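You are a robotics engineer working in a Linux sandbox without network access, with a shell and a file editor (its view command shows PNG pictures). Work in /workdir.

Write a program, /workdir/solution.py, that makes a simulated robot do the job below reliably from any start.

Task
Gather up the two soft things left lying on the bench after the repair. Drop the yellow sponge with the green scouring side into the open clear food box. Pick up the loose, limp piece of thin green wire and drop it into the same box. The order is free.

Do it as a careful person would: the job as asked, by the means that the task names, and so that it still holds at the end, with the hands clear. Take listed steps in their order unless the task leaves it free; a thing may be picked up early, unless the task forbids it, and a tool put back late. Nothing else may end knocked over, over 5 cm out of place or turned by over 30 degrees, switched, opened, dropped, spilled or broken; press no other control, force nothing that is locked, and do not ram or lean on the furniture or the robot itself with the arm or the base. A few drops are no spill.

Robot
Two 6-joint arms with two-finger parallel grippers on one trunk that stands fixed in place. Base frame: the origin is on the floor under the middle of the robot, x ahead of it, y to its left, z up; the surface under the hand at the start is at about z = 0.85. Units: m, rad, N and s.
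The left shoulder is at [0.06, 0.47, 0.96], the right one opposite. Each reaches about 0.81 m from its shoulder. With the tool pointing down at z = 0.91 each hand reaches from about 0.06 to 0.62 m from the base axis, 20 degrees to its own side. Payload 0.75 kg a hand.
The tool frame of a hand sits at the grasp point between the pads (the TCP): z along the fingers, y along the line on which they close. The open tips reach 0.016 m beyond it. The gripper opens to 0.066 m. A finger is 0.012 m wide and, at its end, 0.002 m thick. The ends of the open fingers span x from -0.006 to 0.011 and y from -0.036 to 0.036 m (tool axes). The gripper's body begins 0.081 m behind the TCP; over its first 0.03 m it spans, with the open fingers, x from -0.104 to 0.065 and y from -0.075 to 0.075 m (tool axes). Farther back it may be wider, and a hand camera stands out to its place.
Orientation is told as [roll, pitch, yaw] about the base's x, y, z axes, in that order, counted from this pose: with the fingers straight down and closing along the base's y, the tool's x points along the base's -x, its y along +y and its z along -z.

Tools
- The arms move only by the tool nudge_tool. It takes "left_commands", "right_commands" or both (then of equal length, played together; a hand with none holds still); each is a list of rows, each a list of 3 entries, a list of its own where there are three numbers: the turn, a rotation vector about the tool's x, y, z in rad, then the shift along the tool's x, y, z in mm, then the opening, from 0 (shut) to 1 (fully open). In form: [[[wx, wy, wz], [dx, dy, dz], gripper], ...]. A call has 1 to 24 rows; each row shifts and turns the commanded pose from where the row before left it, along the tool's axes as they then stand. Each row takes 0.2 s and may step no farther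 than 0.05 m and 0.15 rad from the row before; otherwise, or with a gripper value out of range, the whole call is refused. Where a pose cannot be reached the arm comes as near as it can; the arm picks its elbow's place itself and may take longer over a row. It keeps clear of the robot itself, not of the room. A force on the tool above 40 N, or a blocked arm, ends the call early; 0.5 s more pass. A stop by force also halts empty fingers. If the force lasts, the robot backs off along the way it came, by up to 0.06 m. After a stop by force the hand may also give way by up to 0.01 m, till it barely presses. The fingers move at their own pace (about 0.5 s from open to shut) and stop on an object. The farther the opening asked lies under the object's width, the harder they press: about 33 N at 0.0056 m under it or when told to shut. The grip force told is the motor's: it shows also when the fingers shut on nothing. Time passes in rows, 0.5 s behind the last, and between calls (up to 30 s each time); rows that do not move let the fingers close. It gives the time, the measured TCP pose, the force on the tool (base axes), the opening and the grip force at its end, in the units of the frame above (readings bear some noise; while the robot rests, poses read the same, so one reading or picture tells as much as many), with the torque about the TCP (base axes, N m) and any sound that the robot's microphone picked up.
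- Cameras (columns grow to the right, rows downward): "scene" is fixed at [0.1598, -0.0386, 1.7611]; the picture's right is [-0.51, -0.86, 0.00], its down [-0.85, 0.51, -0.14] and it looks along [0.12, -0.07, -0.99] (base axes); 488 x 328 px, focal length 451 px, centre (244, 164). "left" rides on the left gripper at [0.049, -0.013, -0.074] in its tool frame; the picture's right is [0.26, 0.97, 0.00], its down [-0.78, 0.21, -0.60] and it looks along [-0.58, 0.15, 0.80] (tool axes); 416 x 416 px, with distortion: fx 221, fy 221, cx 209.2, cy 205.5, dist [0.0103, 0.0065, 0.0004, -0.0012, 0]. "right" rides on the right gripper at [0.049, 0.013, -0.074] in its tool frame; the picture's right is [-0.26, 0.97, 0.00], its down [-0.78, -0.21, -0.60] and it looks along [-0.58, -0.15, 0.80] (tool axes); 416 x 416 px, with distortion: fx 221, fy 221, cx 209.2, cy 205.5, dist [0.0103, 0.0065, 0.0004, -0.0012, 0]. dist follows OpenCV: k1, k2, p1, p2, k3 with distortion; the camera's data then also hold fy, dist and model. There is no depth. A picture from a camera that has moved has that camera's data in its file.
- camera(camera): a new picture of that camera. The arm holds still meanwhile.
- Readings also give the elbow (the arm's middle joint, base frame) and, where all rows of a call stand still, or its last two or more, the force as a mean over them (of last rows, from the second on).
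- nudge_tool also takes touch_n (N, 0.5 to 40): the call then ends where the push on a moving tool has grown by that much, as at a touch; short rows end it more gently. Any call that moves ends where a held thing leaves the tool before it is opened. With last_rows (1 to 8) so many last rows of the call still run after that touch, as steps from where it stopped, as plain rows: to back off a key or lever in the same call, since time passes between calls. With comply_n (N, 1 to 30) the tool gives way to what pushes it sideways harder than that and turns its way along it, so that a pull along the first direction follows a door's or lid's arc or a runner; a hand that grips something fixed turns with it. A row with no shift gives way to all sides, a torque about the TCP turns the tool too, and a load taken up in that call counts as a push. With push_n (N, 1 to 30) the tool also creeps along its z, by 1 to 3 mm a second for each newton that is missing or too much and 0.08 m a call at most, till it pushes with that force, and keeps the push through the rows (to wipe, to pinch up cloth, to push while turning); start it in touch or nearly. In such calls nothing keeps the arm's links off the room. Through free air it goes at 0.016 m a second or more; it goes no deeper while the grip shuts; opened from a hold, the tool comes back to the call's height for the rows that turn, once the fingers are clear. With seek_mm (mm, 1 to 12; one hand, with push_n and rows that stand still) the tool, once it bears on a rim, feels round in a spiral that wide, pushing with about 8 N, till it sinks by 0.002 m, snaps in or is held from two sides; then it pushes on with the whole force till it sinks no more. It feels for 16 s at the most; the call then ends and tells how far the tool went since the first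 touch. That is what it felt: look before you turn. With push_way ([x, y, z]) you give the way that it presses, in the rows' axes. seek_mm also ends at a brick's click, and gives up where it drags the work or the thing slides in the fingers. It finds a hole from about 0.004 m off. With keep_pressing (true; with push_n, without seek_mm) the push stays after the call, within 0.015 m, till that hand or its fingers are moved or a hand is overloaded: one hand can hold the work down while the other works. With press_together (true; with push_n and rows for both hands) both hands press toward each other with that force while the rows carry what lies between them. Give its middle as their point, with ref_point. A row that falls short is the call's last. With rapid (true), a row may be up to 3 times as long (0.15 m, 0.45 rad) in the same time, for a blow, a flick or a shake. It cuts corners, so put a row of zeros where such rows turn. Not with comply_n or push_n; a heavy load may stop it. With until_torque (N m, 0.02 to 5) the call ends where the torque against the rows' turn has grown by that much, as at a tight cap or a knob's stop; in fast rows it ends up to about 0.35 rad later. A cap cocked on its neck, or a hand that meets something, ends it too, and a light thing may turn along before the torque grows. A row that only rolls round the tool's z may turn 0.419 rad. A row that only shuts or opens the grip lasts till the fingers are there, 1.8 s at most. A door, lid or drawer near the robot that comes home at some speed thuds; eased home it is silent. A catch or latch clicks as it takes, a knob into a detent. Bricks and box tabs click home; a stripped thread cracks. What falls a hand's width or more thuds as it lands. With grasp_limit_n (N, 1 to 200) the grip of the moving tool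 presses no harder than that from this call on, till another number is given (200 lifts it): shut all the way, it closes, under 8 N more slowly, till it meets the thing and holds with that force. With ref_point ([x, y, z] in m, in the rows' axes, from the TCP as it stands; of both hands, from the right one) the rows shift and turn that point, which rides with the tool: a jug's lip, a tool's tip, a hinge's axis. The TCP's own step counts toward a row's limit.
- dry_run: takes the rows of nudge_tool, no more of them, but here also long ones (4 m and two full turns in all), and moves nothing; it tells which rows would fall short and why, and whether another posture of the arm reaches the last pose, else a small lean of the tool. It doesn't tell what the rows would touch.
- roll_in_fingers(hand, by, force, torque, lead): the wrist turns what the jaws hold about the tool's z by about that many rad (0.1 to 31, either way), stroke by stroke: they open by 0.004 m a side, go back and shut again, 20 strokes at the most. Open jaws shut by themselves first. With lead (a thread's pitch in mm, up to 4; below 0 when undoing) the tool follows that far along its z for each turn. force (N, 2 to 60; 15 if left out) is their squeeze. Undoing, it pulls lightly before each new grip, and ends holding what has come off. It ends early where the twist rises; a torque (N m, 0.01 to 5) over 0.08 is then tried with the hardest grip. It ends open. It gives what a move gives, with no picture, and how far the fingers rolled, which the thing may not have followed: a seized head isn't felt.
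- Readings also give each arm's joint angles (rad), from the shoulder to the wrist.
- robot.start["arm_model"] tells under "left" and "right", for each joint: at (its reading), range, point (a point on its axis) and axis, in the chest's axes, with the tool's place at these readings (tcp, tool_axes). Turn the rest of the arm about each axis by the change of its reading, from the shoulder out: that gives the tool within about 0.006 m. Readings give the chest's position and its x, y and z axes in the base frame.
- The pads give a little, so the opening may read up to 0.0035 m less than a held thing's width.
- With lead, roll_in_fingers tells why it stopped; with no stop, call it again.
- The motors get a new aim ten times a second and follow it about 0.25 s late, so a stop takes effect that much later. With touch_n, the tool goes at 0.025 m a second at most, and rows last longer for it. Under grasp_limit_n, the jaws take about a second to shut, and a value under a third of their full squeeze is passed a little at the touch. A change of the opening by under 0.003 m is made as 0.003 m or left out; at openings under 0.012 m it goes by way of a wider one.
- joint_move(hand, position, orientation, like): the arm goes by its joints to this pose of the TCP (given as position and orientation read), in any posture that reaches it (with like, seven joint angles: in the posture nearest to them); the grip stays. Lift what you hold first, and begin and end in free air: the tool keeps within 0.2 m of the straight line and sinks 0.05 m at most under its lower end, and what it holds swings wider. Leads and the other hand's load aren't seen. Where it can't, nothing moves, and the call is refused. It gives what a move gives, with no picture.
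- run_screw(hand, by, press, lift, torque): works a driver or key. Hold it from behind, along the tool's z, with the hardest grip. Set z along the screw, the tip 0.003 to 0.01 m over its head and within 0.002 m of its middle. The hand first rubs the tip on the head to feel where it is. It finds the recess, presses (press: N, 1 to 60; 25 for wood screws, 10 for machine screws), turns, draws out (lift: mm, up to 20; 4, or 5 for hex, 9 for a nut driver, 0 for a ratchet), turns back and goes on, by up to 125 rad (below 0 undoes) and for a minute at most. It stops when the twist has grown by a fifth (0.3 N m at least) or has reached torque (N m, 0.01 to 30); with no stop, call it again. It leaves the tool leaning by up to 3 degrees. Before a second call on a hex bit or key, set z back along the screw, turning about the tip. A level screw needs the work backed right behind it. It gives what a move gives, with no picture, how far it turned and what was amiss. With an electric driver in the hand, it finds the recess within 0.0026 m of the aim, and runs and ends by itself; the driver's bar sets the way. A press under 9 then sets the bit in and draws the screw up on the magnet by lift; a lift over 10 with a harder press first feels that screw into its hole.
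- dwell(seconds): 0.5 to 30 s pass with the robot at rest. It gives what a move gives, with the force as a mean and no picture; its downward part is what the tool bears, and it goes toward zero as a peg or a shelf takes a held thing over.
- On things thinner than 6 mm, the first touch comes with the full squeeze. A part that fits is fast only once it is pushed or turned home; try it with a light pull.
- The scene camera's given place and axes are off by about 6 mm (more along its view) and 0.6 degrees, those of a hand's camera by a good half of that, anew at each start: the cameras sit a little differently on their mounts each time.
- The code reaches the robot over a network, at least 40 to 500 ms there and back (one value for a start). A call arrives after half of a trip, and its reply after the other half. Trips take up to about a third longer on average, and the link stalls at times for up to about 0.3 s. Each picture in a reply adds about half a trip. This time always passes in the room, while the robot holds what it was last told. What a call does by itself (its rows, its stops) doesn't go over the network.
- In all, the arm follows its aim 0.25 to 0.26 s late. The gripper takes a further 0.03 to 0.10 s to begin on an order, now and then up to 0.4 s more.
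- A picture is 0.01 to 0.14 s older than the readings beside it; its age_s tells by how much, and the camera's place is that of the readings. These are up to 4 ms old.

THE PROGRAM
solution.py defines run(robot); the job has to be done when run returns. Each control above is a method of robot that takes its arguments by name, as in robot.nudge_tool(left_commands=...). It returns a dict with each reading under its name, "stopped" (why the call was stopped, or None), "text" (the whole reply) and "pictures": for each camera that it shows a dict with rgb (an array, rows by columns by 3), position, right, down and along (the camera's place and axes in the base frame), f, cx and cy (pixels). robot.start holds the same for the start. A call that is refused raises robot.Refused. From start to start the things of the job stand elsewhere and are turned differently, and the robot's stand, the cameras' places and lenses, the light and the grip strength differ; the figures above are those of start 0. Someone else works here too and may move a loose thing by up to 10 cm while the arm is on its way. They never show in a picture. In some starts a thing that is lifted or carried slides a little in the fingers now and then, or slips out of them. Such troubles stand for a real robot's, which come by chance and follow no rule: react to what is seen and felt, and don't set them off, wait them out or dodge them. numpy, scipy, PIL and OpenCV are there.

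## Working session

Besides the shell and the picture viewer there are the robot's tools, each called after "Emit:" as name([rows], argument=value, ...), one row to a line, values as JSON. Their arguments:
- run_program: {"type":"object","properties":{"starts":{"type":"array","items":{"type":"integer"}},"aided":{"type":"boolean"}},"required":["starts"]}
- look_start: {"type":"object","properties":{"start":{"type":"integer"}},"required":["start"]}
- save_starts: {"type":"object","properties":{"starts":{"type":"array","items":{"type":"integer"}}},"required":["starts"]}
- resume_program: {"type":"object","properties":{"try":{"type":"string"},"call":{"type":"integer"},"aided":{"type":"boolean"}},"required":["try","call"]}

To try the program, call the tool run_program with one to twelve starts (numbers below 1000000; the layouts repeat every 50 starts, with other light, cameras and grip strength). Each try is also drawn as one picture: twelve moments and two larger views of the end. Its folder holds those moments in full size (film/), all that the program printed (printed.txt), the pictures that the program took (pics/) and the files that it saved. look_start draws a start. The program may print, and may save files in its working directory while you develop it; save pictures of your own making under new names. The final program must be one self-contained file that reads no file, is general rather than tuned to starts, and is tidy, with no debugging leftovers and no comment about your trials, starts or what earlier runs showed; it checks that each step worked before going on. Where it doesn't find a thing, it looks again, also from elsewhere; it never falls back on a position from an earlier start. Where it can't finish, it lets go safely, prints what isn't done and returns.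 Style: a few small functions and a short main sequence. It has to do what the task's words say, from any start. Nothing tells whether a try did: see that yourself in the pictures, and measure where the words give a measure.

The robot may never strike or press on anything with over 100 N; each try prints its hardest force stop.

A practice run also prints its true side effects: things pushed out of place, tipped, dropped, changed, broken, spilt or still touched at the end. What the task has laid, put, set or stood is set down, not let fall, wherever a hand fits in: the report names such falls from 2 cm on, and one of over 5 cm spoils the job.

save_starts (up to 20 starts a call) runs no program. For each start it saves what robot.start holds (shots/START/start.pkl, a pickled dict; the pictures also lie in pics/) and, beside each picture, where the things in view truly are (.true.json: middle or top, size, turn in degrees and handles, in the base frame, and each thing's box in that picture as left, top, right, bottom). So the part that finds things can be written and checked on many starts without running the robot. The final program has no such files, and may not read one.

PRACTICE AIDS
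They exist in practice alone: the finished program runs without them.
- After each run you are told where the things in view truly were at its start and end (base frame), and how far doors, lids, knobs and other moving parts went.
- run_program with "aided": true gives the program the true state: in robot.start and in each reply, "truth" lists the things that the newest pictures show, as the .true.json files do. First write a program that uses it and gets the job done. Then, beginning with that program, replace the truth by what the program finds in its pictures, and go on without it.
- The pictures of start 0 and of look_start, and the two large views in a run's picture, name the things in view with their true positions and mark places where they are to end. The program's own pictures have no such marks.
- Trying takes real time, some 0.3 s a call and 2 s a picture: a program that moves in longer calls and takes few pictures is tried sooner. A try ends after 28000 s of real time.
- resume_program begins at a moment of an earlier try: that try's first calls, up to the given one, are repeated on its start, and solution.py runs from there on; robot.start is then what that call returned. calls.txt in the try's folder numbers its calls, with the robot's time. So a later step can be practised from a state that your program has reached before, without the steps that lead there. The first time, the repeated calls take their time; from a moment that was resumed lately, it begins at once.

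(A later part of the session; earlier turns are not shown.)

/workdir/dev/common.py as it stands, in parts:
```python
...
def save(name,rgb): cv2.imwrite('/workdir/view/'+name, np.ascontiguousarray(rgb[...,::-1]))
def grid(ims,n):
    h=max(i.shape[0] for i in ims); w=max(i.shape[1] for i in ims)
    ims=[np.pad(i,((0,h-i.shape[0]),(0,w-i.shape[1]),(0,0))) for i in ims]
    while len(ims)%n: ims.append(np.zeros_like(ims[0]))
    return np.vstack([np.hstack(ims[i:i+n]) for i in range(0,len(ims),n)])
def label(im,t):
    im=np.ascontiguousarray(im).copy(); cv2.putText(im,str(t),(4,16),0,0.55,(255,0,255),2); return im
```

Emit:
run_program(starts=[8036,8037,8038,8039,8040,8041,8042,8043,8044,8045,8046,8047])

```text
start 8036: the program ran to its end; ended at 100 s after 69 calls; force stops 0; side effects: none; picture: runs/068_start8036/film.png
truly, at the start (base frame, m): sponge middle [0.49, -0.348, 0.866]; food box middle [0.406, -0.003, 0.88], turned 74.0 degrees; green wire middle [0.563, -0.168, 0.851]
truly, at the end (base frame, m): sponge middle [0.407, -0.002, 0.872]; food box middle [0.406, -0.003, 0.88], turned 74.0 degrees; throttle slider middle [0.637, -0.542, 0.892], slid to -0.0 (shut 0.0, open 0.04)
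truly, parts that move: front left wheel turns from 0 (shut) to 360 (open) degrees: -0 at the start, -0 to -0 on the way, -0 at the end; suspension arm turns from 0 (shut) to 7 (open) degrees: -0 at the start, -0 to -0 on the way, -0 at the end; servo lead turns from 0 (shut) to 50 (open) degrees: -0 at the start, -0 to -0 on the way, -0 at the end; servo lead turns from 0 (shut) to 50 (open) degrees: 0 at the start, 0 to 0 on the way, 0 at the end; steering knuckle turns from 0 (shut) to 16 (open) degrees: 0 at the start, 0 to 0 on the way, 0 at the end; front right wheel turns from 0 (shut) to 360 (open) degrees: 0 at the start, 0 to 0 on the way, 0 at the end; suspension arm turns from 0 (shut) to 7 (open) degrees: -0 at the start, -0 to -0 on the way, -0 at the end; motor fan turns from 0 (shut) to 360 (open) degrees: -0 at the start, -0 to -0 on the way, -0 at the end

start 8037: the program ran to its end; ended at 121 s after 76 calls; force stops 0; side effects: none; picture: runs/068_start8037/film.png
truly, at the start (base frame, m): sponge middle [0.448, -0.379, 0.866]; food box middle [0.439, -0.118, 0.88], turned 111.0 degrees; green wire middle [0.563, -0.218, 0.851]
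truly, at the end (base frame, m): sponge middle [0.442, -0.123, 0.872]; food box middle [0.439, -0.118, 0.88], turned 111.0 degrees; throttle slider middle [0.637, -0.592, 0.892], slid to -0.0 (shut 0.0, open 0.04)
truly, parts that move: front left wheel turns from 0 (shut) to 360 (open) degrees: -0 at the start, -0 to -0 on the way, -0 at the end; suspension arm turns from 0 (shut) to 7 (open) degrees: -0 at the start, -0 to -0 on the way, -0 at the end; servo lead turns from 0 (shut) to 50 (open) degrees: -0 at the start, -0 to -0 on the way, -0 at the end; suspension arm turns from 0 (shut) to 7 (open) degrees: -0 at the start, -0 to -0 on the way, -0 at the end; steering knuckle turns from 0 (shut) to 16 (open) degrees: 0 at the start, 0 to 0 on the way, 0 at the end; front right wheel turns from 0 (shut) to 360 (open) degrees: 0 at the start, 0 to 0 on the way, 0 at the end; motor fan turns from 0 (shut) to 360 (open) degrees: -0 at the start, -0 to -0 on the way, -0 at the end; battery strap turns from 180 (shut) to 0 (open) degrees: -0 at the start, -0 to -0 on the way, -0 at the end

start 8038: the program ran to its end; ended at 182 s after 137 calls; force stops 0; side effects: none; picture: runs/068_start8038/film.png
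truly, at the start (base frame, m): sponge middle [0.47, -0.256, 0.866]; food box middle [0.362, 0.129, 0.88], turned 22.0 degrees; green wire middle [0.513, -0.118, 0.851]; throttle slider middle [0.587, -0.492, 0.892], slid to -0.0 (shut 0.0, open 0.04); transmitter power switch middle [0.595, -0.538, 0.892], slid to 0.0 (shut 0.0, open 0.012); steering wheel middle [0.607, -0.6, 0.894], turned to 45.0 degrees (shut 0.0, open 90.0); radio transmitter middle [0.646, -0.55, 0.893], turned -90.0 degrees
truly, at the end (base frame, m): sponge middle [0.368, 0.131, 0.872]; food box middle [0.362, 0.129, 0.88], turned 23.0 degrees; throttle slider middle [0.587, -0.492, 0.892], slid to -0.0 (shut 0.0, open 0.04); transmitter power switch middle [0.595, -0.538, 0.892], slid to 0.0 (shut 0.0, open 0.012); steering wheel middle [0.607, -0.6, 0.894], turned to 45.0 degrees (shut 0.0, open 90.0)
truly, parts that move: throttle slider slides from 0 (shut) to 40 (open) mm: -0 at the start, -0 to -0 on the way, -0 at the end; transmitter power switch slides from 0 (shut) to 12 (open) mm: 0 at the start, 0 to 0 on the way, 0 at the end; steering wheel turns from 0 (shut) to 90 (open) degrees: 45 at the start, 45 to 45 on the way, 45 at the end; front left wheel turns from 0 (shut) to 360 (open) degrees: -0 at the start, -0 to -0 on the way, -0 at the end; suspension arm turns from 0 (shut) to 7 (open) degrees: -0 at the start, -0 to -0 on the way, -0 at the end; suspension arm turns from 0 (shut) to 7 (open) degrees: -0 at the start, -0 to -0 on the way, -0 at the end; steering knuckle turns from 0 (shut) to 16 (open) degrees: 0 at the start, 0 to 0 on the way, 0 at the end; front right wheel turns from 0 (shut) to 360 (open) degrees: 0 at the start, 0 to 0 on the way, 0 at the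 end

start 8039: the program ran to its end; ended at 102 s after 75 calls; force stops 0; side effects: none; picture: runs/068_start8039/film.png
truly, at the start (base frame, m): sponge middle [0.356, -0.424, 0.866]; food box middle [0.448, -0.068, 0.88], turned 91.0 degrees; green wire middle [0.513, -0.218, 0.851]
truly, at the end (base frame, m): sponge middle [0.446, -0.066, 0.872]; food box middle [0.447, -0.068, 0.88], turned 91.0 degrees; throttle slider middle [0.587, -0.592, 0.892], slid to -0.0 (shut 0.0, open 0.04); transmitter power switch middle [0.595, -0.638, 0.892], slid to 0.0 (shut 0.0, open 0.012); steering wheel middle [0.607, -0.7, 0.894], turned to 45.0 degrees (shut 0.0, open 90.0)
truly, parts that move: throttle slider slides from 0 (shut) to 40 (open) mm: -0 at the start, -0 to -0 on the way, -0 at the end; transmitter power switch slides from 0 (shut) to 12 (open) mm: 0 at the start, 0 to 0 on the way, 0 at the end; steering wheel turns from 0 (shut) to 90 (open) degrees: 45 at the start, 45 to 45 on the way, 45 at the end; front left wheel turns from 0 (shut) to 360 (open) degrees: -0 at the start, -0 to -0 on the way, -0 at the end; suspension arm turns from 0 (shut) to 7 (open) degrees: -0 at the start, -0 to -0 on the way, -0 at the end; servo lead turns from 0 (shut) to 50 (open) degrees: -0 at the start, -0 to -0 on the way, -0 at the end; steering knuckle turns from 0 (shut) to 16 (open) degrees: 0 at the start, 0 to 0 on the way, 0 at the end; front right wheel turns from 0 (shut) to 360 (open) degrees: 0 at the start, 0 to 0 on the way, 0 at the end

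start 8040: the program ran to its end; ended at 107 s after 73 calls; force stops 0; side effects: none; picture: runs/068_start8040/film.png
truly, at the start (base frame, m): sponge middle [0.462, -0.364, 0.866]; food box middle [0.384, -0.051, 0.88], turned 163.0 degrees; green wire middle [0.513, -0.168, 0.851]; front left wheel middle [0.687, -0.102, 0.88], turned to -0.0 degrees (shut 0.0, open 360.0)
truly, at the end (base frame, m): sponge middle [0.381, -0.051, 0.872]; food box middle [0.384, -0.051, 0.88], turned 163.0 degrees; throttle slider middle [0.587, -0.542, 0.892], slid to -0.0 (shut 0.0, open 0.04); transmitter power switch middle [0.595, -0.588, 0.892], slid to 0.0 (shut 0.0, open 0.012); steering wheel middle [0.607, -0.65, 0.894], turned to 45.0 degrees (shut 0.0, open 90.0)
truly, parts that move: front left wheel turns from 0 (shut) to 360 (open) degrees: -0 at the start, -0 to -0 on the way, -0 at the end; transmitter power switch slides from 0 (shut) to 12 (open) mm: 0 at the start, 0 to 0 on the way, 0 at the end; steering wheel turns from 0 (shut) to 90 (open) degrees: 45 at the start, 45 to 45 on the way, 45 at the end; suspension arm turns from 0 (shut) to 7 (open) degrees: -0 at the start, -0 to -0 on the way, -0 at the end; servo lead turns from 0 (shut) to 50 (open) degrees: -0 at the start, -0 to -0 on the way, -0 at the end; servo lead turns from 0 (shut) to 50 (open) degrees: 0 at the start, 0 to 0 on the way, 0 at the end; steering knuckle turns from 0 (shut) to 16 (open) degrees: 0 at the start, 0 to 0 on the way, 0 at the end; front right wheel turns from 0 (shut) to 360 (open) degrees: 0 at the start, 0 to 0 on the way, 0 at the end

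start 8041: the program ran to its end; ended at 90 s after 76 calls; force stops 0; side effects: none; picture: runs/068_start8041/film.png
truly, at the start (base frame, m): sponge middle [0.334, -0.374, 0.866]; food box middle [0.384, -0.067, 0.88], turned 23.0 degrees; green wire middle [0.513, -0.218, 0.851]; front left wheel middle [0.687, -0.152, 0.88], turned to -0.0 degrees (shut 0.0, open 360.0)
truly, at the end (base frame, m): sponge middle [0.384, -0.066, 0.872]; food box middle [0.384, -0.067, 0.88], turned 23.0 degrees; throttle slider middle [0.587, -0.592, 0.892], slid to -0.0 (shut 0.0, open 0.04); transmitter power switch middle [0.595, -0.638, 0.892], slid to 0.0 (shut 0.0, open 0.012); steering wheel middle [0.607, -0.7, 0.894], turned to 45.0 degrees (shut 0.0, open 90.0); spare shock absorber middle [0.604, 0.638, 0.856], turned -78.0 degrees
truly, parts that move: front left wheel turns from 0 (shut) to 360 (open) degrees: -0 at the start, -0 to -0 on the way, -0 at the end; transmitter power switch slides from 0 (shut) to 12 (open) mm: 0 at the start, 0 to 0 on the way, 0 at the end; steering wheel turns from 0 (shut) to 90 (open) degrees: 45 at the start, 45 to 45 on the way, 45 at the end; suspension arm turns from 0 (shut) to 7 (open) degrees: -0 at the start, -0 to -0 on the way, -0 at the end; suspension arm turns from 0 (shut) to 7 (open) degrees: -0 at the start, -0 to -0 on the way, -0 at the end; servo lead turns from 0 (shut) to 50 (open) degrees: -0 at the start, -0 to -0 on the way, -0 at the end; servo lead turns from 0 (shut) to 50 (open) degrees: 0 at the start, 0 to 0 on the way, 0 at the end; steering knuckle turns from 0 (shut) to 16 (open) degrees: 0 at the start, 0 to 0 on the way, 0 at the end

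start 8042: the program ran to its end; ended at 185 s after 155 calls; force stops 0; side effects: none; picture: runs/068_start8042/film.png
truly, at the start (base frame, m): sponge middle [0.284, -0.285, 0.866]; food box middle [0.302, 0.12, 0.88], turned 149.0 degrees; green wire middle [0.463, -0.118, 0.851]; front left wheel middle [0.637, -0.052, 0.88], turned to -0.0 degrees (shut 0.0, open 360.0); car stand middle [0.64, 0.53, 0.876], turned 0.0 degrees; suspension arm middle [0.664, -0.029, 0.874], turned to -0.0 degrees (shut 0.0, open 7.0); pickup wheel middle [0.693, 0.206, 0.878], turned to -0.0 degrees (shut 0.0, open 360.0); servo lead middle [0.685, -0.105, 0.888], turned to 0.0 degrees (shut 0.0, open 50.0)
truly, at the end (base frame, m): sponge middle [0.303, 0.121, 0.872]; food box middle [0.302, 0.12, 0.88], turned 149.0 degrees; green wire middle [0.301, 0.115, 0.855]; throttle slider middle [0.537, -0.492, 0.892], slid to -0.0 (shut 0.0, open 0.04); transmitter power switch middle [0.545, -0.538, 0.892], slid to 0.0 (shut 0.0, open 0.012); steering wheel middle [0.557, -0.6, 0.894], turned to 45.0 degrees (shut 0.0, open 90.0); radio transmitter middle [0.596, -0.55, 0.893], turned -90.0 degrees; marker cone middle [0.555, -0.705, 0.871], turned -90.0 degrees
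truly, parts that move: front left wheel turns from 0 (shut) to 360 (open) degrees: -0 at the start, -0 to -0 on the way, -0 at the end; suspension arm turns from 0 (shut) to 7 (open) degrees: -0 at the start, -0 to -0 on the way, -0 at the end; pickup wheel turns from 0 (shut) to 360 (open) degrees: -0 at the start, -0 to -0 on the way, -0 at the end; servo lead turns from 0 (shut) to 50 (open) degrees: 0 at the start, 0 to 0 on the way, -0 at the end; throttle slider slides from 0 (shut) to 40 (open) mm: -0 at the start, -0 to -0 on the way, -0 at the end; servo lead turns from 0 (shut) to 50 (open) degrees: -0 at the start, -0 to -0 on the way, -0 at the end; servo lead turns from 0 (shut) to 50 (open) degrees: 0 at the start, 0 to 0 on the way, 0 at the end; suspension arm turns from 0 (shut) to 7 (open) degrees: -0 at the start, -0 to -0 on the way, -0 at the end
Starting over: the fingers missed the wire

start 8043: the program ran to its end; ended at 115 s after 75 calls; force stops 0; side effects: none; picture: runs/068_start8043/film.png
truly, at the start (base frame, m): sponge middle [0.428, -0.433, 0.866]; food box middle [0.365, -0.053, 0.88], turned 85.0 degrees; green wire middle [0.513, -0.218, 0.851]; front left wheel middle [0.687, -0.152, 0.88], turned to -0.0 degrees (shut 0.0, open 360.0); servo lead middle [0.735, -0.205, 0.888], turned to 0.0 degrees (shut 0.0, open 50.0); servo lead middle [0.72, -0.213, 0.861], turned to -0.0 degrees (shut 0.0, open 50.0); suspension arm middle [0.714, -0.129, 0.874], turned to -0.0 degrees (shut 0.0, open 7.0); throttle slider middle [0.587, -0.592, 0.892], slid to -0.0 (shut 0.0, open 0.04)
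truly, at the end (base frame, m): sponge middle [0.367, -0.052, 0.872]; food box middle [0.365, -0.053, 0.88], turned 85.0 degrees; throttle slider middle [0.587, -0.592, 0.892], slid to -0.0 (shut 0.0, open 0.04); transmitter power switch middle [0.595, -0.638, 0.892], slid to 0.0 (shut 0.0, open 0.012); spare wheel middle [0.565, 0.735, 0.863], turned -50.0 degrees; steering wheel middle [0.607, -0.7, 0.894], turned to 45.0 degrees (shut 0.0, open 90.0); spare shock absorber middle [0.605, 0.637, 0.856], turned -78.0 degrees
truly, parts that move: front left wheel turns from 0 (shut) to 360 (open) degrees: -0 at the start, -0 to -0 on the way, -0 at the end; servo lead turns from 0 (shut) to 50 (open) degrees: 0 at the start, 0 to 0 on the way, 0 at the end; servo lead turns from 0 (shut) to 50 (open) degrees: -0 at the start, -0 to -0 on the way, -0 at the end; suspension arm turns from 0 (shut) to 7 (open) degrees: -0 at the start, -0 to -0 on the way, -0 at the end; throttle slider slides from 0 (shut) to 40 (open) mm: -0 at the start, -0 to -0 on the way, -0 at the end; suspension arm turns from 0 (shut) to 7 (open) degrees: -0 at the start, -0 to -0 on the way, -0 at the end; suspension arm turns from 0 (shut) to 7 (open) degrees: -0 at the start, -0 to -0 on the way, -0 at the end; steering knuckle turns from 0 (shut) to 16 (open) degrees: 0 at the start, 0 to 0 on the way, 0 at the end

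start 8044: the program ran to its end; ended at 110 s after 83 calls; force stops 0; side effects: none; picture: runs/068_start8044/film.png
truly, at the start (base frame, m): sponge middle [0.438, -0.343, 0.866]; food box middle [0.428, -0.003, 0.88], turned 82.0 degrees; green wire middle [0.463, -0.168, 0.851]
truly, at the end (base frame, m): sponge middle [0.434, 0.003, 0.872]; food box middle [0.431, -0.004, 0.88], turned 82.0 degrees; throttle slider middle [0.537, -0.542, 0.892], slid to -0.0 (shut 0.0, open 0.04); transmitter power switch middle [0.545, -0.588, 0.892], slid to 0.0 (shut 0.0, open 0.012); steering wheel middle [0.557, -0.65, 0.894], turned to 45.0 degrees (shut 0.0, open 90.0); radio transmitter middle [0.596, -0.6, 0.893], turned -90.0 degrees; marker cone middle [0.555, -0.755, 0.871], turned -90.0 degrees; marker cone middle [0.515, -0.825, 0.871], turned -67.0 degrees; spare shock absorber middle [0.613, 0.641, 0.856], turned -23.0 degrees
truly, parts that move: throttle slider slides from 0 (shut) to 40 (open) mm: -0 at the start, -0 to -0 on the way, -0 at the end; front left wheel turns from 0 (shut) to 360 (open) degrees: -0 at the start, -0 to -0 on the way, -0 at the end; suspension arm turns from 0 (shut) to 7 (open) degrees: -0 at the start, -0 to -0 on the way, -0 at the end; servo lead turns from 0 (shut) to 50 (open) degrees: 0 at the start, 0 to 0 on the way, 0 at the end; servo lead turns from 0 (shut) to 50 (open) degrees: -0 at the start, -0 to -0 on the way, -0 at the end; suspension arm turns from 0 (shut) to 7 (open) degrees: -0 at the start, -0 to -0 on the way, -0 at the end; steering knuckle turns from 0 (shut) to 16 (open) degrees: 0 at the start, 0 to 0 on the way, 0 at the end; front right wheel turns from 0 (shut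) to 360 (open) degrees: 0 at the start, 0 to 0 on the way, 0 at the end

start 8045: the program ran to its end; ended at 803 s after 497 calls; force stops 0; side effects: none; picture: runs/068_start8045/film.png
truly, at the start (base frame, m): sponge middle [0.366, -0.238, 0.866]; food box middle [0.367, -0.017, 0.88], turned -173.0 degrees; green wire middle [0.513, -0.118, 0.851]
truly, at the end (base frame, m): sponge middle [0.362, -0.041, 0.888]; food box middle [0.369, -0.022, 0.88], turned -174.0 degrees; green wire middle [0.355, -0.023, 0.855]; throttle slider middle [0.587, -0.492, 0.892], slid to -0.0 (shut 0.0, open 0.04); transmitter power switch middle [0.595, -0.538, 0.892], slid to 0.0 (shut 0.0, open 0.012); steering wheel middle [0.607, -0.6, 0.894], turned to 45.0 degrees (shut 0.0, open 90.0)
truly, parts that move: transmitter power switch slides from 0 (shut) to 12 (open) mm: 0 at the start, 0 to 0 on the way, 0 at the end; steering wheel turns from 0 (shut) to 90 (open) degrees: 45 at the start, 45 to 45 on the way, 45 at the end; front left wheel turns from 0 (shut) to 360 (open) degrees: -0 at the start, -0 to -0 on the way, -0 at the end; suspension arm turns from 0 (shut) to 7 (open) degrees: -0 at the start, -0 to -0 on the way, -0 at the end; servo lead turns from 0 (shut) to 50 (open) degrees: -0 at the start, -0 to -0 on the way, -0 at the end; servo lead turns from 0 (shut) to 50 (open) degrees: -0 at the start, -0 to -0 on the way, -0 at the end; suspension arm turns from 0 (shut) to 7 (open) degrees: -0 at the start, -0 to -0 on the way, -0 at the end; servo lead turns from 0 (shut) to 50 (open) degrees: 0 at the start, 0 to 0 on the way, 0 at the end
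Starting over: the sponge is in the box, but not well in
Starting over: the sponge does not lie where it was sighted
Starting over: the sponge is in the box, but not well in
Starting over: the sponge does not lie where it was sighted
Starting over: the sponge is in the box, but not well in
Starting over: the sponge is in the box, but not well in
Starting over: the sponge is in the box, but not well in
Starting over: the sponge does not lie where it was sighted
Starting over: the sponge does not lie where it was sighted
Starting over: the sponge is in the box, but not well in
Starting over: the sponge does not lie where it was sighted
Starting over: the sponge does not lie where it was sighted
Starting over: the sponge is in the box, but not well in
Starting over: the sponge is in the box, but not well in
Starting over: the sponge is in the box, but not well in
Starting over: the sponge is in the box, but not well in
Starting over: the sponge is in the box, but not well in
Starting over: the sponge does not lie where it was sighted
Starting over: the sponge does not lie where it was sighted
Starting over: the sponge is in the box, but not well in
Starting over: the sponge does not lie where it was sighted
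Starting over: the sponge does not lie where it was sighted
Not done: the sponge was not seen in the box.

start 8046: the program ran to its end; ended at 100 s after 81 calls; force stops 0; side effects: none; picture: runs/068_start8046/film.png
truly, at the start (base frame, m): sponge middle [0.472, -0.326, 0.866]; food box middle [0.435, -0.056, 0.88], turned -155.0 degrees; green wire middle [0.563, -0.168, 0.851]
truly, at the end (base frame, m): sponge middle [0.437, -0.053, 0.872]; food box middle [0.435, -0.056, 0.88], turned -155.0 degrees; throttle slider middle [0.637, -0.542, 0.892], slid to -0.0 (shut 0.0, open 0.04)
truly, parts that move: front left wheel turns from 0 (shut) to 360 (open) degrees: -0 at the start, -0 to -0 on the way, -0 at the end; suspension arm turns from 0 (shut) to 7 (open) degrees: -0 at the start, -0 to -0 on the way, -0 at the end; servo lead turns from 0 (shut) to 50 (open) degrees: -0 at the start, -0 to -0 on the way, -0 at the end; servo lead turns from 0 (shut) to 50 (open) degrees: 0 at the start, 0 to 0 on the way, 0 at the end; suspension arm turns from 0 (shut) to 7 (open) degrees: -0 at the start, -0 to -0 on the way, -0 at the end; steering knuckle turns from 0 (shut) to 16 (open) degrees: 0 at the start, 0 to 0 on the way, 0 at the end; front right wheel turns from 0 (shut) to 360 (open) degrees: 0 at the start, 0 to 0 on the way, 0 at the end; servo lead turns from 0 (shut) to 50 (open) degrees: -0 at the start, -0 to -0 on the way, -0 at the end

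start 8047: the program ran to its end; ended at 121 s after 77 calls; force stops 0; side effects: none; picture: runs/068_start8047/film.png
truly, at the start (base frame, m): sponge middle [0.439, -0.24, 0.866]; food box middle [0.395, -0.022, 0.88], turned 84.0 degrees; green wire middle [0.513, -0.168, 0.851]
truly, at the end (base frame, m): sponge middle [0.394, -0.022, 0.872]; food box middle [0.395, -0.022, 0.88], turned 84.0 degrees; throttle slider middle [0.587, -0.542, 0.892], slid to -0.0 (shut 0.0, open 0.04); transmitter power switch middle [0.595, -0.588, 0.892], slid to 0.0 (shut 0.0, open 0.012); steering wheel middle [0.607, -0.65, 0.894], turned to 45.0 degrees (shut 0.0, open 90.0)
truly, parts that move: transmitter power switch slides from 0 (shut) to 12 (open) mm: 0 at the start, 0 to 0 on the way, 0 at the end; steering wheel turns from 0 (shut) to 90 (open) degrees: 45 at the start, 45 to 45 on the way, 45 at the end; front left wheel turns from 0 (shut) to 360 (open) degrees: -0 at the start, -0 to -0 on the way, -0 at the end; suspension arm turns from 0 (shut) to 7 (open) degrees: -0 at the start, -0 to -0 on the way, -0 at the end; servo lead turns from 0 (shut) to 50 (open) degrees: -0 at the start, -0 to -0 on the way, 0 at the end; steering knuckle turns from 0 (shut) to 16 (open) degrees: 0 at the start, 0 to 0 on the way, 0 at the end; front right wheel turns from 0 (shut) to 360 (open) degrees: 0 at the start, 0 to 0 on the way, 0 at the end; suspension arm turns from 0 (shut) to 7 (open) degrees: -0 at the start, -0 to -0 on the way, -0 at the end
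```

```bash
sed -n 315,665p /workdir/solution.py
```

```text
    """The wire's blue-green, as a hand camera shows it."""
    red, green, blue = cv2.split(view.rgb)
    return ((green - red > 0.03 + 0.2 * green) & (blue - red > 0.015 + 0.1 * green)).astype(np.uint8)


def lifted_wire_mask(view):
    """The wire where it looks thicker than it would down on the bench."""
    return cv2.morphologyEx(wire_mask(view), cv2.MORPH_OPEN, square(3))


def wire_strands(view):
    """Pixels of each thin green line on a bright ground, the most telling first."""
    scale = 3 if view.on_hand else 1
    rgb = cv2.GaussianBlur(view.rgb, (0, 0), 0.7) if view.on_hand else view.rgb
    ground = cv2.morphologyEx(rgb, cv2.MORPH_CLOSE, square(5 * scale))
    ridge = 1 - rgb[..., 0] / ground[..., 0].clip(0.01)
    tint = cv2.GaussianBlur(rgb[..., 1] - rgb[..., 0], (0, 0), 0.7)
    tint -= cv2.blur(cv2.morphologyEx(cv2.blur(tint, (3, 3)), cv2.MORPH_OPEN, square(15)), (5, 5)).clip(-0.05)
    line = (ridge > 0.12) & (tint > 0.013 * scale) & (ground.min(-1) > 0.45)
    line &= cv2.dilate(sponge_mask(view), square(5)) == 0
    clutter = (view.rgb.max(-1) < (0.42 if view.on_hand else 0.55)) | (rgb[..., 0] - rgb[..., 1] > 0.15)
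    count, labels = cv2.connectedComponents(cv2.dilate(line.astype(np.uint8), square(7)))
    strands = []
    for label in np.flatnonzero(np.bincount(labels[line], minlength=count) >= 10):
        strand, border = line & (labels == label), ~line & (labels == label)
        if clutter[border].mean() < 0.12 and np.median(tint[strand]) > 0.02 * scale:
            strands.append(strand)
    strands.sort(key=lambda strand: -(ridge * (tint - 0.02 * scale))[strand].sum())
    return [np.argwhere(strand)[:, ::-1] for strand in strands]


def find_wire(view, area=WORK_AREA):
    """Points along the wire on the bench, or None."""
    for pixels in wire_strands(view):
        points = view.on_plane(pixels, BENCH)
        span = norm(np.ptp(points, axis=0))
        if lies_in(area, middle_of(points)) and 0.35 * WIRE_LENGTH < span < 1.6 * WIRE_LENGTH:
            return points[np.unique(np.round(points / 0.002), axis=0, return_index=True)[1]]
    return None


def sponge_corners(sponge):
    corners = np.mgrid[-0.5:1, -0.5:1, -1:1].reshape(3, -1).T * sponge.size
    return turn(sponge.yaw).apply(corners) + sponge.top


def beyond_rim(box, points):
    return outside(local(box, points), BOX_SIZE, BOX_CORNER)


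def sponge_is_in(view, box):
    sponge = find_sponge(view)
    if sponge is None:
        return False
    middle = view.pivot + (box.tilt * sponge.tilt.inv()).apply(sponge_corners(sponge).mean(0) - view.pivot)
    return beyond_rim(box, middle) < -0.018 and middle[2] < box.top[2] - 0.008


def wire_is_in(view, box):
    for pixels in wire_strands(view):
        on_floor = beyond_rim(box, view.on_plane(pixels, box.top[2] - BOX_SIZE[2] + 0.004, box.tilt))
        at_rim = beyond_rim(box, view.on_plane(pixels, box.top[2], box.tilt))
        if np.median(on_floor) < -0.011 and np.minimum(on_floor, at_rim).max() < 0:
            return True
    return False


def finger_corner(view, corner, other):
    """The pixel of the open fingertip's corner that should be at `corner`, or None if it is unclear."""
    corner, other = view.pixels(np.array([corner, other]))
    column, row = np.round(corner).astype(int) - 34
    inward = (other - corner) / norm(other - corner)
    window = cv2.resize(view.rgb[row:row + 68, column:column + 68], None, fx=4, fy=4)
    dark = window.mean(-1) < (np.percentile(window, 3) + np.percentile(window, 80)) / 2
    labels = cv2.connectedComponents((dark & (window[..., 1] - window[..., 0] < 0.06)).astype(np.uint8))[1]
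    outer = 0 if inward[0] > 0 else -1
    finger = labels == 1 + np.argmax(np.bincount(labels[:, outer], minlength=2)[1:])
    if finger.mean() < 0.03 or finger[0].any() or finger[:, -1 - outer].any():
        return None
    pixels = (np.argwhere(finger)[:, ::-1] + 0.5) / 4 - 0.5 + [column, row]
    return pixels[np.argmax(pixels @ (inward - [0, 1.2]))]


def eye_from_corners(view, corners, pixels):
    """Where the camera has to be to show the two corners at these pixels."""
    across = [np.eye(3) - np.outer(ray, ray) / (ray @ ray) for ray in view.rays(pixels)]
    eye = np.linalg.solve(sum(across), sum(a @ corner for a, corner in zip(across, corners)))
    fits = norm(across[0] @ (eye - corners[0])) < 0.001 and norm(eye - view.origin) < 0.018
    return eye if fits else view.origin


# ---------------------------------------------------------------- moving

class Setback(Exception):
    """A step did not work; the attempt has to be made anew."""


def rotation_of(pose):
    return Rotation.from_euler("zxy", pose[3:]) * DOWN


def rotation_of_camera(picture):
    return Rotation.from_matrix(np.transpose([picture["right"], picture["down"], picture["along"]]))


def pitch_of(pose):
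    """How far the tool leans about the line on which the fingers close."""
    return Rotation.from_euler("zxy", pose[3:]).as_euler("xyz")[1]


def tcp_of(pose):
    return pose[:3] + rotation_of(pose).apply(HAND_LENGTH * UP)


class Arm:
    """One arm. A pose is the wrist's position, the tool's yaw, and its lean about x and y."""

    def __init__(self, robot, side):
        self.robot, self.side = robot, side
        self.outward = 1 if side == "left" else -1
        self.shoulder = np.array([0.06, 0.47 * self.outward, 0.96])
        self.read(robot.start)
        self.aim, self.opening = self.pose, OPEN
        self.partner = self.pick_pose = self.pick_grip = None
        picture = robot.start["pictures"][side]
        self.camera_offset = self.rotation.inv().apply(picture["position"] - self.position)
        self.camera_rotation = self.rotation.inv() * rotation_of_camera(picture)
        self.corner_pixels = [], []
        self.view_of(picture)

    def read(self, reply):
        self.position = np.array(reply[self.side + "_position"])
        self.rotation = Rotation.from_euler("xyz", reply[self.side + "_orientation"]) * DOWN
        self.pose = self.pose_of(self.position, self.rotation)
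        self.joints = reply[self.side + "_joint angles"]
        self.gap, self.grip = reply[self.side + "_finger_gap"], reply[self.side + "_grasp_force"]

    def pose_of(self, position, rotation):
        yaw, *lean = (rotation * DOWN.inv()).as_euler("zxy")
        yaw = wrap(yaw + 0.6 * self.outward) - 0.6 * self.outward
        return np.r_[position - rotation.apply(HAND_LENGTH * UP), yaw, lean]

    def place(self, offset, tilt=LEVEL):
        """Where points given in the tool's axes are."""
        return self.position + (tilt * self.rotation).apply(offset)

    def distance(self, points):
        return norm((points - self.shoulder)[..., :2])

    def bearing(self, point):
        return np.arctan2(*(point - self.shoulder)[1::-1])

    def holds(self):
        return self.grip > LEAST_GRIP and self.opening < OPEN

    def reach(self, point, heading, offset=(0, 0, 0), tilt=LEVEL, near=None, roll_cost=3, roll=0, pitch=0):
        """The pose nearest to this roll and pitch that brings `offset` (tool axes) to `point`, and its cost.

        The fingers close across `heading`, with the yaw nearest to `near` or to the arm's bearing.
        """
        near = self.bearing(point) if near is None else near
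        rolls, pitches = np.radians(np.mgrid[-50:51, -50:51].reshape(2, -1))
        yaws = np.full_like(rolls, near + wrap(heading - near, np.pi))
        rotations = Rotation.from_euler("xyz", np.c_[rolls, pitches, yaws]) * DOWN
        positions, rotations = point - rotations.apply(offset), tilt.inv() * rotations
        lack = norm(positions - rotations.apply(HAND_LENGTH * UP) - self.shoulder) - ARM_LENGTH
        costs = (pitches - pitch) ** 2 + roll_cost * (rolls - roll) ** 2 + 1000 * lack.clip(0)
        best = np.argmin(costs)
        return self.pose_of(positions[best], rotations[best]), costs[best]

    def over(self, box):
        """The most upright pose for a drop into the box, and its cost."""
        return self.reach(box.top + 0.06 * UP, box.yaw, FINGER_TIP)

    def drops_well(self, box):
        """Whether this arm is upright enough over the box, or the other one is not much better."""
        return self.over(box)[1] <= max(MOST_LEAN ** 2, 2 * self.partner.over(box)[1])

    def rows_to(self, aim, step, rest):
        """Even rows from the commanded pose to `aim`, with `rest` still ones after them."""
        change = aim - self.aim
        swing = norm(change[4:])
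        count = 1 + int(max((norm(change[:3]) + HAND_LENGTH * swing) / step, (abs(change[3]) + swing) / 0.14))
        poses = [self.aim + change * min(1, k / count) for k in range(count + rest + 1)]
        return [[(rotation_of(a).inv() * rotation_of(b)).as_rotvec().tolist(),
                 (1000 * rotation_of(a).inv().apply(tcp_of(b) - tcp_of(a))).tolist(), self.opening / OPEN]
                for a, b in zip(poses, poses[1:])]

    def play(self, rows, **options):
        """Returns why the rows ended early, or None."""
        for first in range(0, len(rows), 24):
            reply = self.robot.nudge_tool(**{self.side + "_commands": rows[first:first + 24]}, **options)
            self.read(reply)
            if reply["stopped"] or "out of reach" in reply["text"]:
                self.aim = self.pose
                return reply["stopped"] or f"the {self.side} arm fell short"
        return None

    def go(self, aim, step=0.03, rest=0, **options):
        """Moves the commanded pose to `aim`. A soft load may be reported lost while it is still held."""
        for _ in range(8):
            trouble = self.play(self.rows_to(aim, step, rest), **options)
            if trouble is None:
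                self.aim = aim
                return
            if not ("left the tool" in trouble and self.holds()):
                break
        raise Setback(trouble)

    def close_in(self, point, offset, tilt=LEVEL, within=0.001):
        """Brings `offset` (tool axes) down to `point`.

        Shoulder and elbow stick when they reverse, so they only sink; the wrist steers.
        """
        for _ in range(8):
            x, y, z = point - self.place(offset, tilt)
            if np.hypot(x, y) < within and z > -0.002:
                return
            sink = min(0.75 * z, -0.002) if z <= -0.002 else 0
            self.go(self.aim + [0, 0, sink, 0, y / HAND_LENGTH, -x / HAND_LENGTH], 0.012)

    def set_opening(self, opening, rest=0, **options):
        self.opening = opening
        self.play(self.rows_to(self.aim, 1, rest), **options)

    def rise(self, height=TRAVEL_HEIGHT):
        """Goes straight up to that height, leaning over where the arm gets too short."""
        if tcp_of(self.aim)[2] < height - 0.005:
            pose = self.aim + np.r_[(height - tcp_of(self.aim)[2]) * UP, 0, 0, 0]
            if norm(pose[:3] - self.shoulder) > ARM_LENGTH:
                pose = self.reach(tcp_of(pose), self.aim[3], near=self.aim[3], roll_cost=1)[0]
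            self.go(pose, 0.02)

    def note_pick(self, grip):
        self.pick_pose, self.pick_grip = self.pose, grip

    def return_to_pick(self):
        """Goes back down to just above where the last load was picked up."""
        if norm((self.pose - self.pick_pose)[:2]) > 0.04:
            self.rise()
            self.go(self.reach(np.r_[tcp_of(self.pick_pose)[:2], TRAVEL_HEIGHT], self.pick_pose[3],
                               near=self.pick_pose[3])[0])
        self.go(self.pick_pose + np.r_[RELEASE_HEIGHT * UP, 0, 0, 0], 0.015)

    def work_on_bench(self, *openings):
        """Feels for the bench, and sets these openings with the fingertips resting on it."""
        self.go(self.aim, rest=8, push_n=3, grasp_limit_n=FULL_SQUEEZE)
        for opening in openings:
            self.set_opening(opening, rest=5, push_n=3)
        self.aim = np.r_[self.pose[:3] - 0.008 * UP, self.aim[3:]]

    def park(self):
        """Goes out of the scene camera's way; the move by joints sets the commanded pose exactly."""
        position, orientation = [0.24, 0.56 * self.outward, BENCH + 0.25], [0, 0, -0.3 * self.outward]
        if norm(self.position - position) > 0.05:
            self.rise()
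            self.opening = OPEN
            self.go(self.pose_of(position, turn(orientation[2]) * DOWN), 0.04)
            self.read(self.robot.joint_move(hand=self.side, position=position, orientation=orientation,
                                            like=self.joints))

    def view_of(self, picture):
        """A picture of the hand camera, corrected by the open fingertips for how it sits on its mount."""
        self.rotation = rotation_of_camera(picture) * self.camera_rotation.inv()
        self.position = picture["position"] - self.rotation.apply(self.camera_offset)
        view, corners = View(picture, self.position), self.place(TIP_CORNERS)
        if self.gap > OPEN - 0.001 and self.position[2] > BENCH + 0.08:
            for seen, corner, other in zip(self.corner_pixels, corners, corners[::-1]):
                pixel = finger_corner(view, corner, other)
                seen += [] if pixel is None else [pixel]
                seen.sort(key=lambda pixel: pixel[1])
        if all(self.corner_pixels):
            view.origin = eye_from_corners(view, corners, [seen[len(seen) // 2] for seen in self.corner_pixels])
        return view

    def look(self):
        return self.view_of(self.robot.camera(camera=self.side)["pictures"][self.side])

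    def look_at(self, point, heading, distance, lead=0.22):
        """Takes a view with the open hand over a point, which lies ahead by `lead` times the distance."""
        self.rise()
        self.opening = OPEN
        self.go(self.reach(point, heading, (-lead * distance, 0, distance), roll_cost=1)[0])
        return self.look()


# ---------------------------------------------------------------- looking for things

def look_from_above(robot):
    return View(robot.camera(camera="scene")["pictures"]["scene"])


def search(name, find, arms):
    """Looks round the bench with the hands, from slightly different places each time."""
    for arm in arms:
        for x, y in SEARCH_SPOTS + np.random.uniform(-0.04, 0.04, 2):
            spot = np.array([x, y * arm.outward, BENCH])
            found = find(arm.look_at(spot, arm.bearing(spot), 0.19))
            if found is not None:
                arm.park()
                return found
        arm.park()
    raise Setback(f"the {name} is not to be seen")


def inspect(arm, rough):
    """Looks into the box; returns the view and the box as this hand sees it in this posture."""
    for distance, lead in ((0.115, 0.32), (0.115, 0.55), (0.14, 0.35), (0.095, 0.3)):
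        view = arm.look_at(rough.top, rough.yaw, distance, lead)
        box = find_box(view, area_round(rough.top, 0.04))
        if box and shows_whole(view, box) and abs(wrap(box.yaw - rough.yaw, np.pi)) < 0.15:
            return view, box._replace(yaw=arm.pose[3] + wrap(box.yaw - arm.pose[3], np.pi))
    raise Setback("the box is not where it was")


def arm_for(box, arms):
    return min(arms, key=lambda arm: arm.over(box)[1])


def locate_box(scene, arms):
    """The box as the scene shows it. A hand has to confirm a faint one, else the hands search."""
    box = find_box(scene, least_score=FAINT)
    if box and box.score < CLEAR:
        arm = arm_for(box, arms)
        try:
            inspect(arm, box)
        except Setback:
            box = None
        arm.park()
    return box or search("box", find_box, arms)


def at_tips(arm, mask_of, within=14):
    """For each fingertip, whether the mask shows within so many pixels of it."""
    view = arm.look()
    pixels = np.argwhere(mask_of(view))[:, None, ::-1]
    tips = [arm.place([FINGER_TIP + [x, y, 0] for x in (-0.006, 0, 0.006)]) for y in (-arm.gap / 2, arm.gap / 2)]
    return np.array([np.sum(norm(pixels - view.pixels(tip)).min(1) < within) > 10 for tip in tips])


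def wire_clings(arm):
    """Whether the wire stays at a fingertip while the hand swings forward."""
    tips, aim = at_tips(arm, wire_mask), arm.aim
    if tips.any():
        arm.go(aim - [0, 0, 0, 0, 0, 0.35], 0.02)
        tips &= at_tips(arm, wire_mask)
        arm.go(aim, 0.02)
    return tips.any()


def free_spot(scene, box, arms, cell=0.005):
```

View /workdir/runs/068_start8045/film.png

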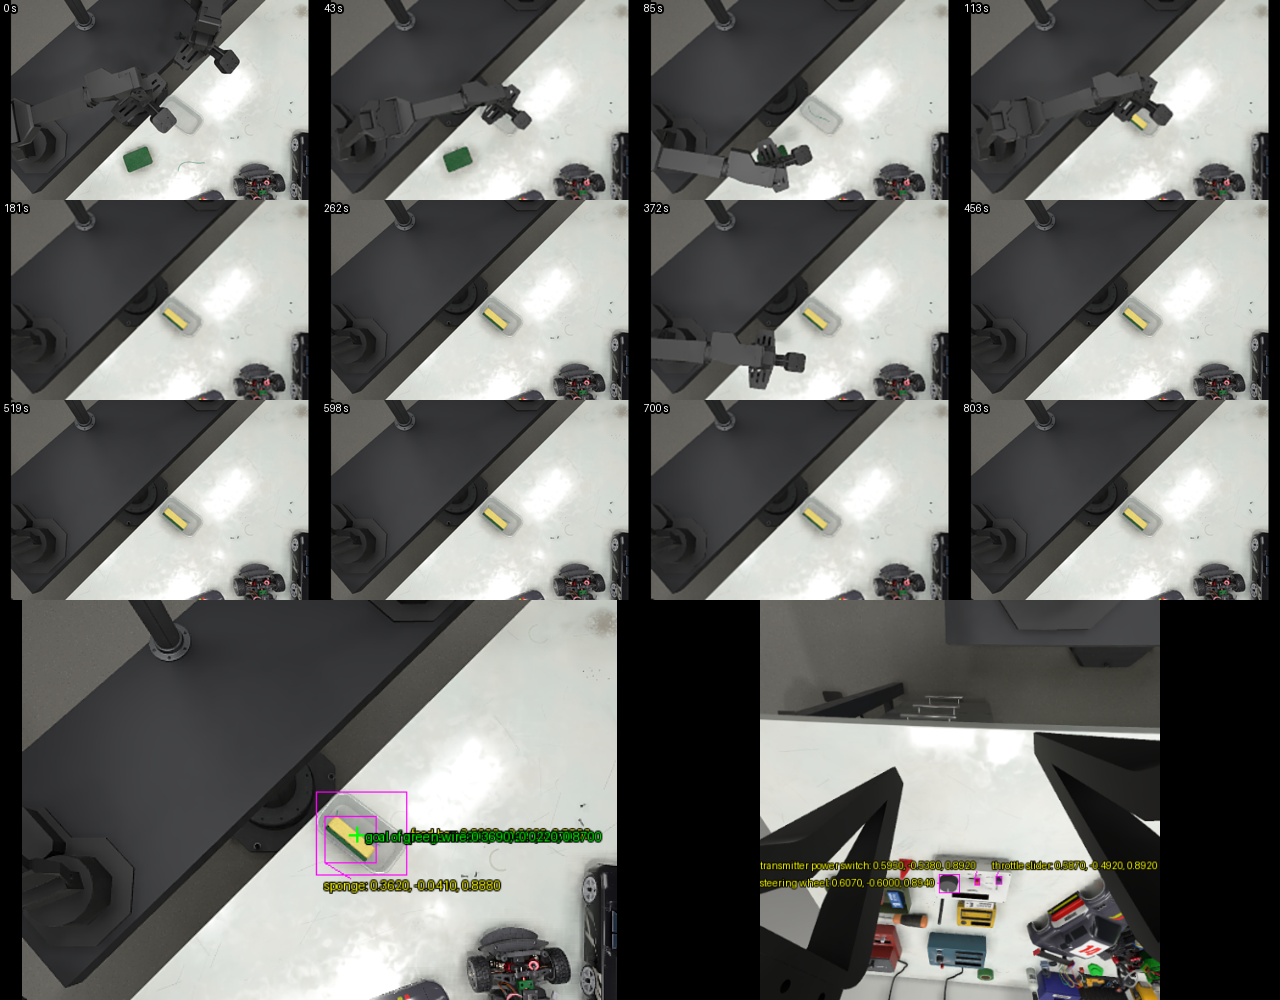

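```bash
cd /workdir/runs/068_start8045; ls; ls pics | head -80; head -90 calls.txt | cut -c1-220; cat /workdir/dev/seq.py /workdir/dev/chk.py
```

```text
calls.txt
film
film.png
pics
printed.txt
solution.py
000_left.json
000_left.png
000_right.json
000_right.png
000_scene.json
000_scene.png
006_scene.json
006_scene.png
009_right.json
009_right.png
011_right.json
011_right.png
014_right.json
014_right.png
017_right.json
017_right.png
025_right.json
025_right.png
027_scene.json
027_scene.png
036_right.json
036_right.png
039_right.json
039_right.png
043_scene.json
043_scene.png
046_right.json
046_right.png
048_right.json
048_right.png
051_right.json
051_right.png
054_right.json
054_right.png
064_right.json
064_right.png
071_scene.json
071_scene.png
084_right.json
084_right.png
088_scene.json
088_scene.png
090_right.json
090_right.png
096_right.json
096_right.png
098_right.json
098_right.png
100_right.json
100_right.png
103_right.json
103_right.png
105_right.json
105_right.png
108_scene.json
108_scene.png
110_right.json
110_right.png
115_right.json
115_right.png
117_right.json
117_right.png
119_right.json
119_right.png
122_right.json
122_right.png
124_right.json
124_right.png
129_right.json
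129_right.png
131_right.json
131_right.png
134_scene.json
134_scene.png
136_right.json
136_right.png
141_right.json
141_right.png
143_right.json
143_right.png
1 3.1 s nudge_tool
2 4.2 s joint_move
3 7.4 s nudge_tool
4 8.4 s joint_move
5 8.7 s camera
6 14.6 s nudge_tool
7 14.9 s camera
8 17.8 s nudge_tool
9 18.2 s camera
10 20.0 s nudge_tool
11 20.3 s camera
12 21.9 s nudge_tool
13 22.9 s nudge_tool
14 23.2 s camera
15 24.4 s nudge_tool
16 27.0 s nudge_tool
17 29.2 s nudge_tool
18 30.9 s nudge_tool
19 33.4 s nudge_tool
20 33.7 s camera
21 37.0 s nudge_tool
22 37.4 s camera
23 39.2 s nudge_tool
24 40.2 s nudge_tool
25 41.6 s nudge_tool
26 42.8 s nudge_tool
27 43.8 s nudge_tool
28 45.4 s nudge_tool
29 47.2 s nudge_tool
30 47.5 s camera
31 49.4 s nudge_tool
32 49.7 s camera
33 54.0 s nudge_tool
34 55.0 s joint_move
35 55.3 s camera
36 61.0 s nudge_tool
37 61.3 s camera
38 64.4 s nudge_tool
39 64.7 s camera
40 67.1 s nudge_tool
41 67.4 s camera
42 68.9 s nudge_tool
43 69.9 s nudge_tool
44 70.2 s camera
45 71.8 s nudge_tool
46 73.0 s nudge_tool
47 74.0 s nudge_tool
48 75.0 s nudge_tool
49 76.0 s nudge_tool
50 77.0 s nudge_tool
51 78.0 s nudge_tool
52 78.3 s camera
53 79.8 s nudge_tool
54 80.8 s nudge_tool
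55 82.8 s nudge_tool
56 84.8 s nudge_tool
57 88.7 s nudge_tool
58 89.0 s camera
59 90.7 s nudge_tool
60 91.7 s nudge_tool
61 92.9 s nudge_tool
62 93.9 s nudge_tool
63 95.0 s nudge_tool
64 96.6 s nudge_tool
65 97.8 s nudge_tool
66 99.2 s nudge_tool
67 100.3 s nudge_tool
68 101.5 s nudge_tool
69 101.8 s camera
70 106.0 s nudge_tool
71 107.0 s joint_move
72 107.3 s camera
73 112.8 s nudge_tool
74 113.1 s camera
75 117.3 s nudge_tool
76 118.3 s joint_move
77 120.2 s nudge_tool
78 120.5 s camera
79 122.1 s nudge_tool
80 122.4 s camera
81 124.6 s nudge_tool
82 124.9 s camera
83 126.7 s nudge_tool
84 127.0 s camera
85 128.7 s nudge_tool
86 129.0 s camera
87 131.9 s nudge_tool
88 132.9 s joint_move
89 133.2 s camera
90 138.7 s nudge_tool
import sys; from common import *
k=float(sys.argv[1]); ims=[]
for run in sys.argv[2:]:
    d=f'/workdir/runs/{run}'; P=[p for p in sorted(glob.glob(d+'/pics/*.png')) if '/000_' not in p]
    for p in P:
        im=cv2.imread(p)[...,::-1]; s=k*416/im.shape[1]
        ims.append(label(cv2.resize(im,None,fx=s,fy=s,interpolation=cv2.INTER_AREA),run[-2:]+' '+os.path.basename(p)[:5]))
save('a.png',grid(ims,int(1700/416/k)))
import sys; from common import *
ims=[]
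runs=sorted(glob.glob(f'/workdir/runs/{sys.argv[1]}_*'),key=lambda d:int(d.split('start')[-1]))
import core as S
def pic(p):
    j=json.load(open(p[:-4]+'.json')); j['rgb']=cv2.imread(p)[...,::-1]; return j
for d in runs:
    P=sorted(glob.glob(d+'/pics/*.png'))
    hand=[p for p in P if 'scene' not in p]; sc=[p for p in P if 'scene' in p]
    last=pic(sc[-1]); v=S.View(last); b=S.find_box(v,least_score=0)
    c=np.round(v.pixels(b.top[None]-[0,0,.03])[0]).astype(int)+60
    def crop(p): return cv2.resize(np.pad(pic(p)['rgb'],((60,60),(60,60),(0,0)))[c[1]-55:c[1]+55,c[0]-55:c[0]+55],(220,220),interpolation=cv2.INTER_CUBIC)
    # the last scene picture with the sponge still outside the box, and no hand over it
    before=None
    for p in sc[-2:0:-1]:
        w=S.View(pic(p)); sp=S.find_sponge(w)
        if sp is not None and S.beyond_rim(b,sp.top)>0.01 and (crop(p).max(-1)<90).mean()<0.45: before=p; break
    im=cv2.resize(cv2.imread(hand[-1])[...,::-1][10:290,70:350],(220,220),interpolation=cv2.INTER_AREA)
    ims.append(label(np.hstack([crop(before or sc[1]),crop(sc[-1]),im]),d.split('start')[1]))
    t=open(d+'/printed.txt').read().strip().replace('Starting over: ','').replace('\n',' | ')
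    print(d.split('/')[-1],len(sc)-1,'scene pics',t)
save('a.png',grid(ims,2))
```

```bash
cd /workdir/dev; cat common.py; python3 - <<'E'
from common import *
d='/workdir/runs/068_start8045/pics/'
ims=[]
for n in ['036_right','039_right','046_right','048_right','051_right','054_right','064_right','071_scene','084_right','088_scene','090_right','096_right']:
    im=cv2.imread(d+n+'.png')[...,::-1]; s=416/im.shape[1]
    ims.append(label(cv2.resize(im,None,fx=s,fy=s,interpolation=cv2.INTER_AREA),n))
save('a.png',grid(ims,4))
E
```

```text
import pickle, json, numpy as np, cv2, os, glob
def load(s): return pickle.load(open(f'/workdir/shots/{s}/start.pkl','rb'))
def truth(s):
    T={}
    for c in ('scene','right','left'):
        for t in json.load(open(f'/workdir/shots/{s}/pics/000_{c}.true.json'))['things']:
            T.setdefault(t['name'],t)
    return T
def save(name,rgb): cv2.imwrite('/workdir/view/'+name, np.ascontiguousarray(rgb[...,::-1]))
def grid(ims,n):
    h=max(i.shape[0] for i in ims); w=max(i.shape[1] for i in ims)
    ims=[np.pad(i,((0,h-i.shape[0]),(0,w-i.shape[1]),(0,0))) for i in ims]
    while len(ims)%n: ims.append(np.zeros_like(ims[0]))
    return np.vstack([np.hstack(ims[i:i+n]) for i in range(0,len(ims),n)])
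def label(im,t):
    im=np.ascontiguousarray(im).copy(); cv2.putText(im,str(t),(4,16),0,0.55,(255,0,255),2); return im
```

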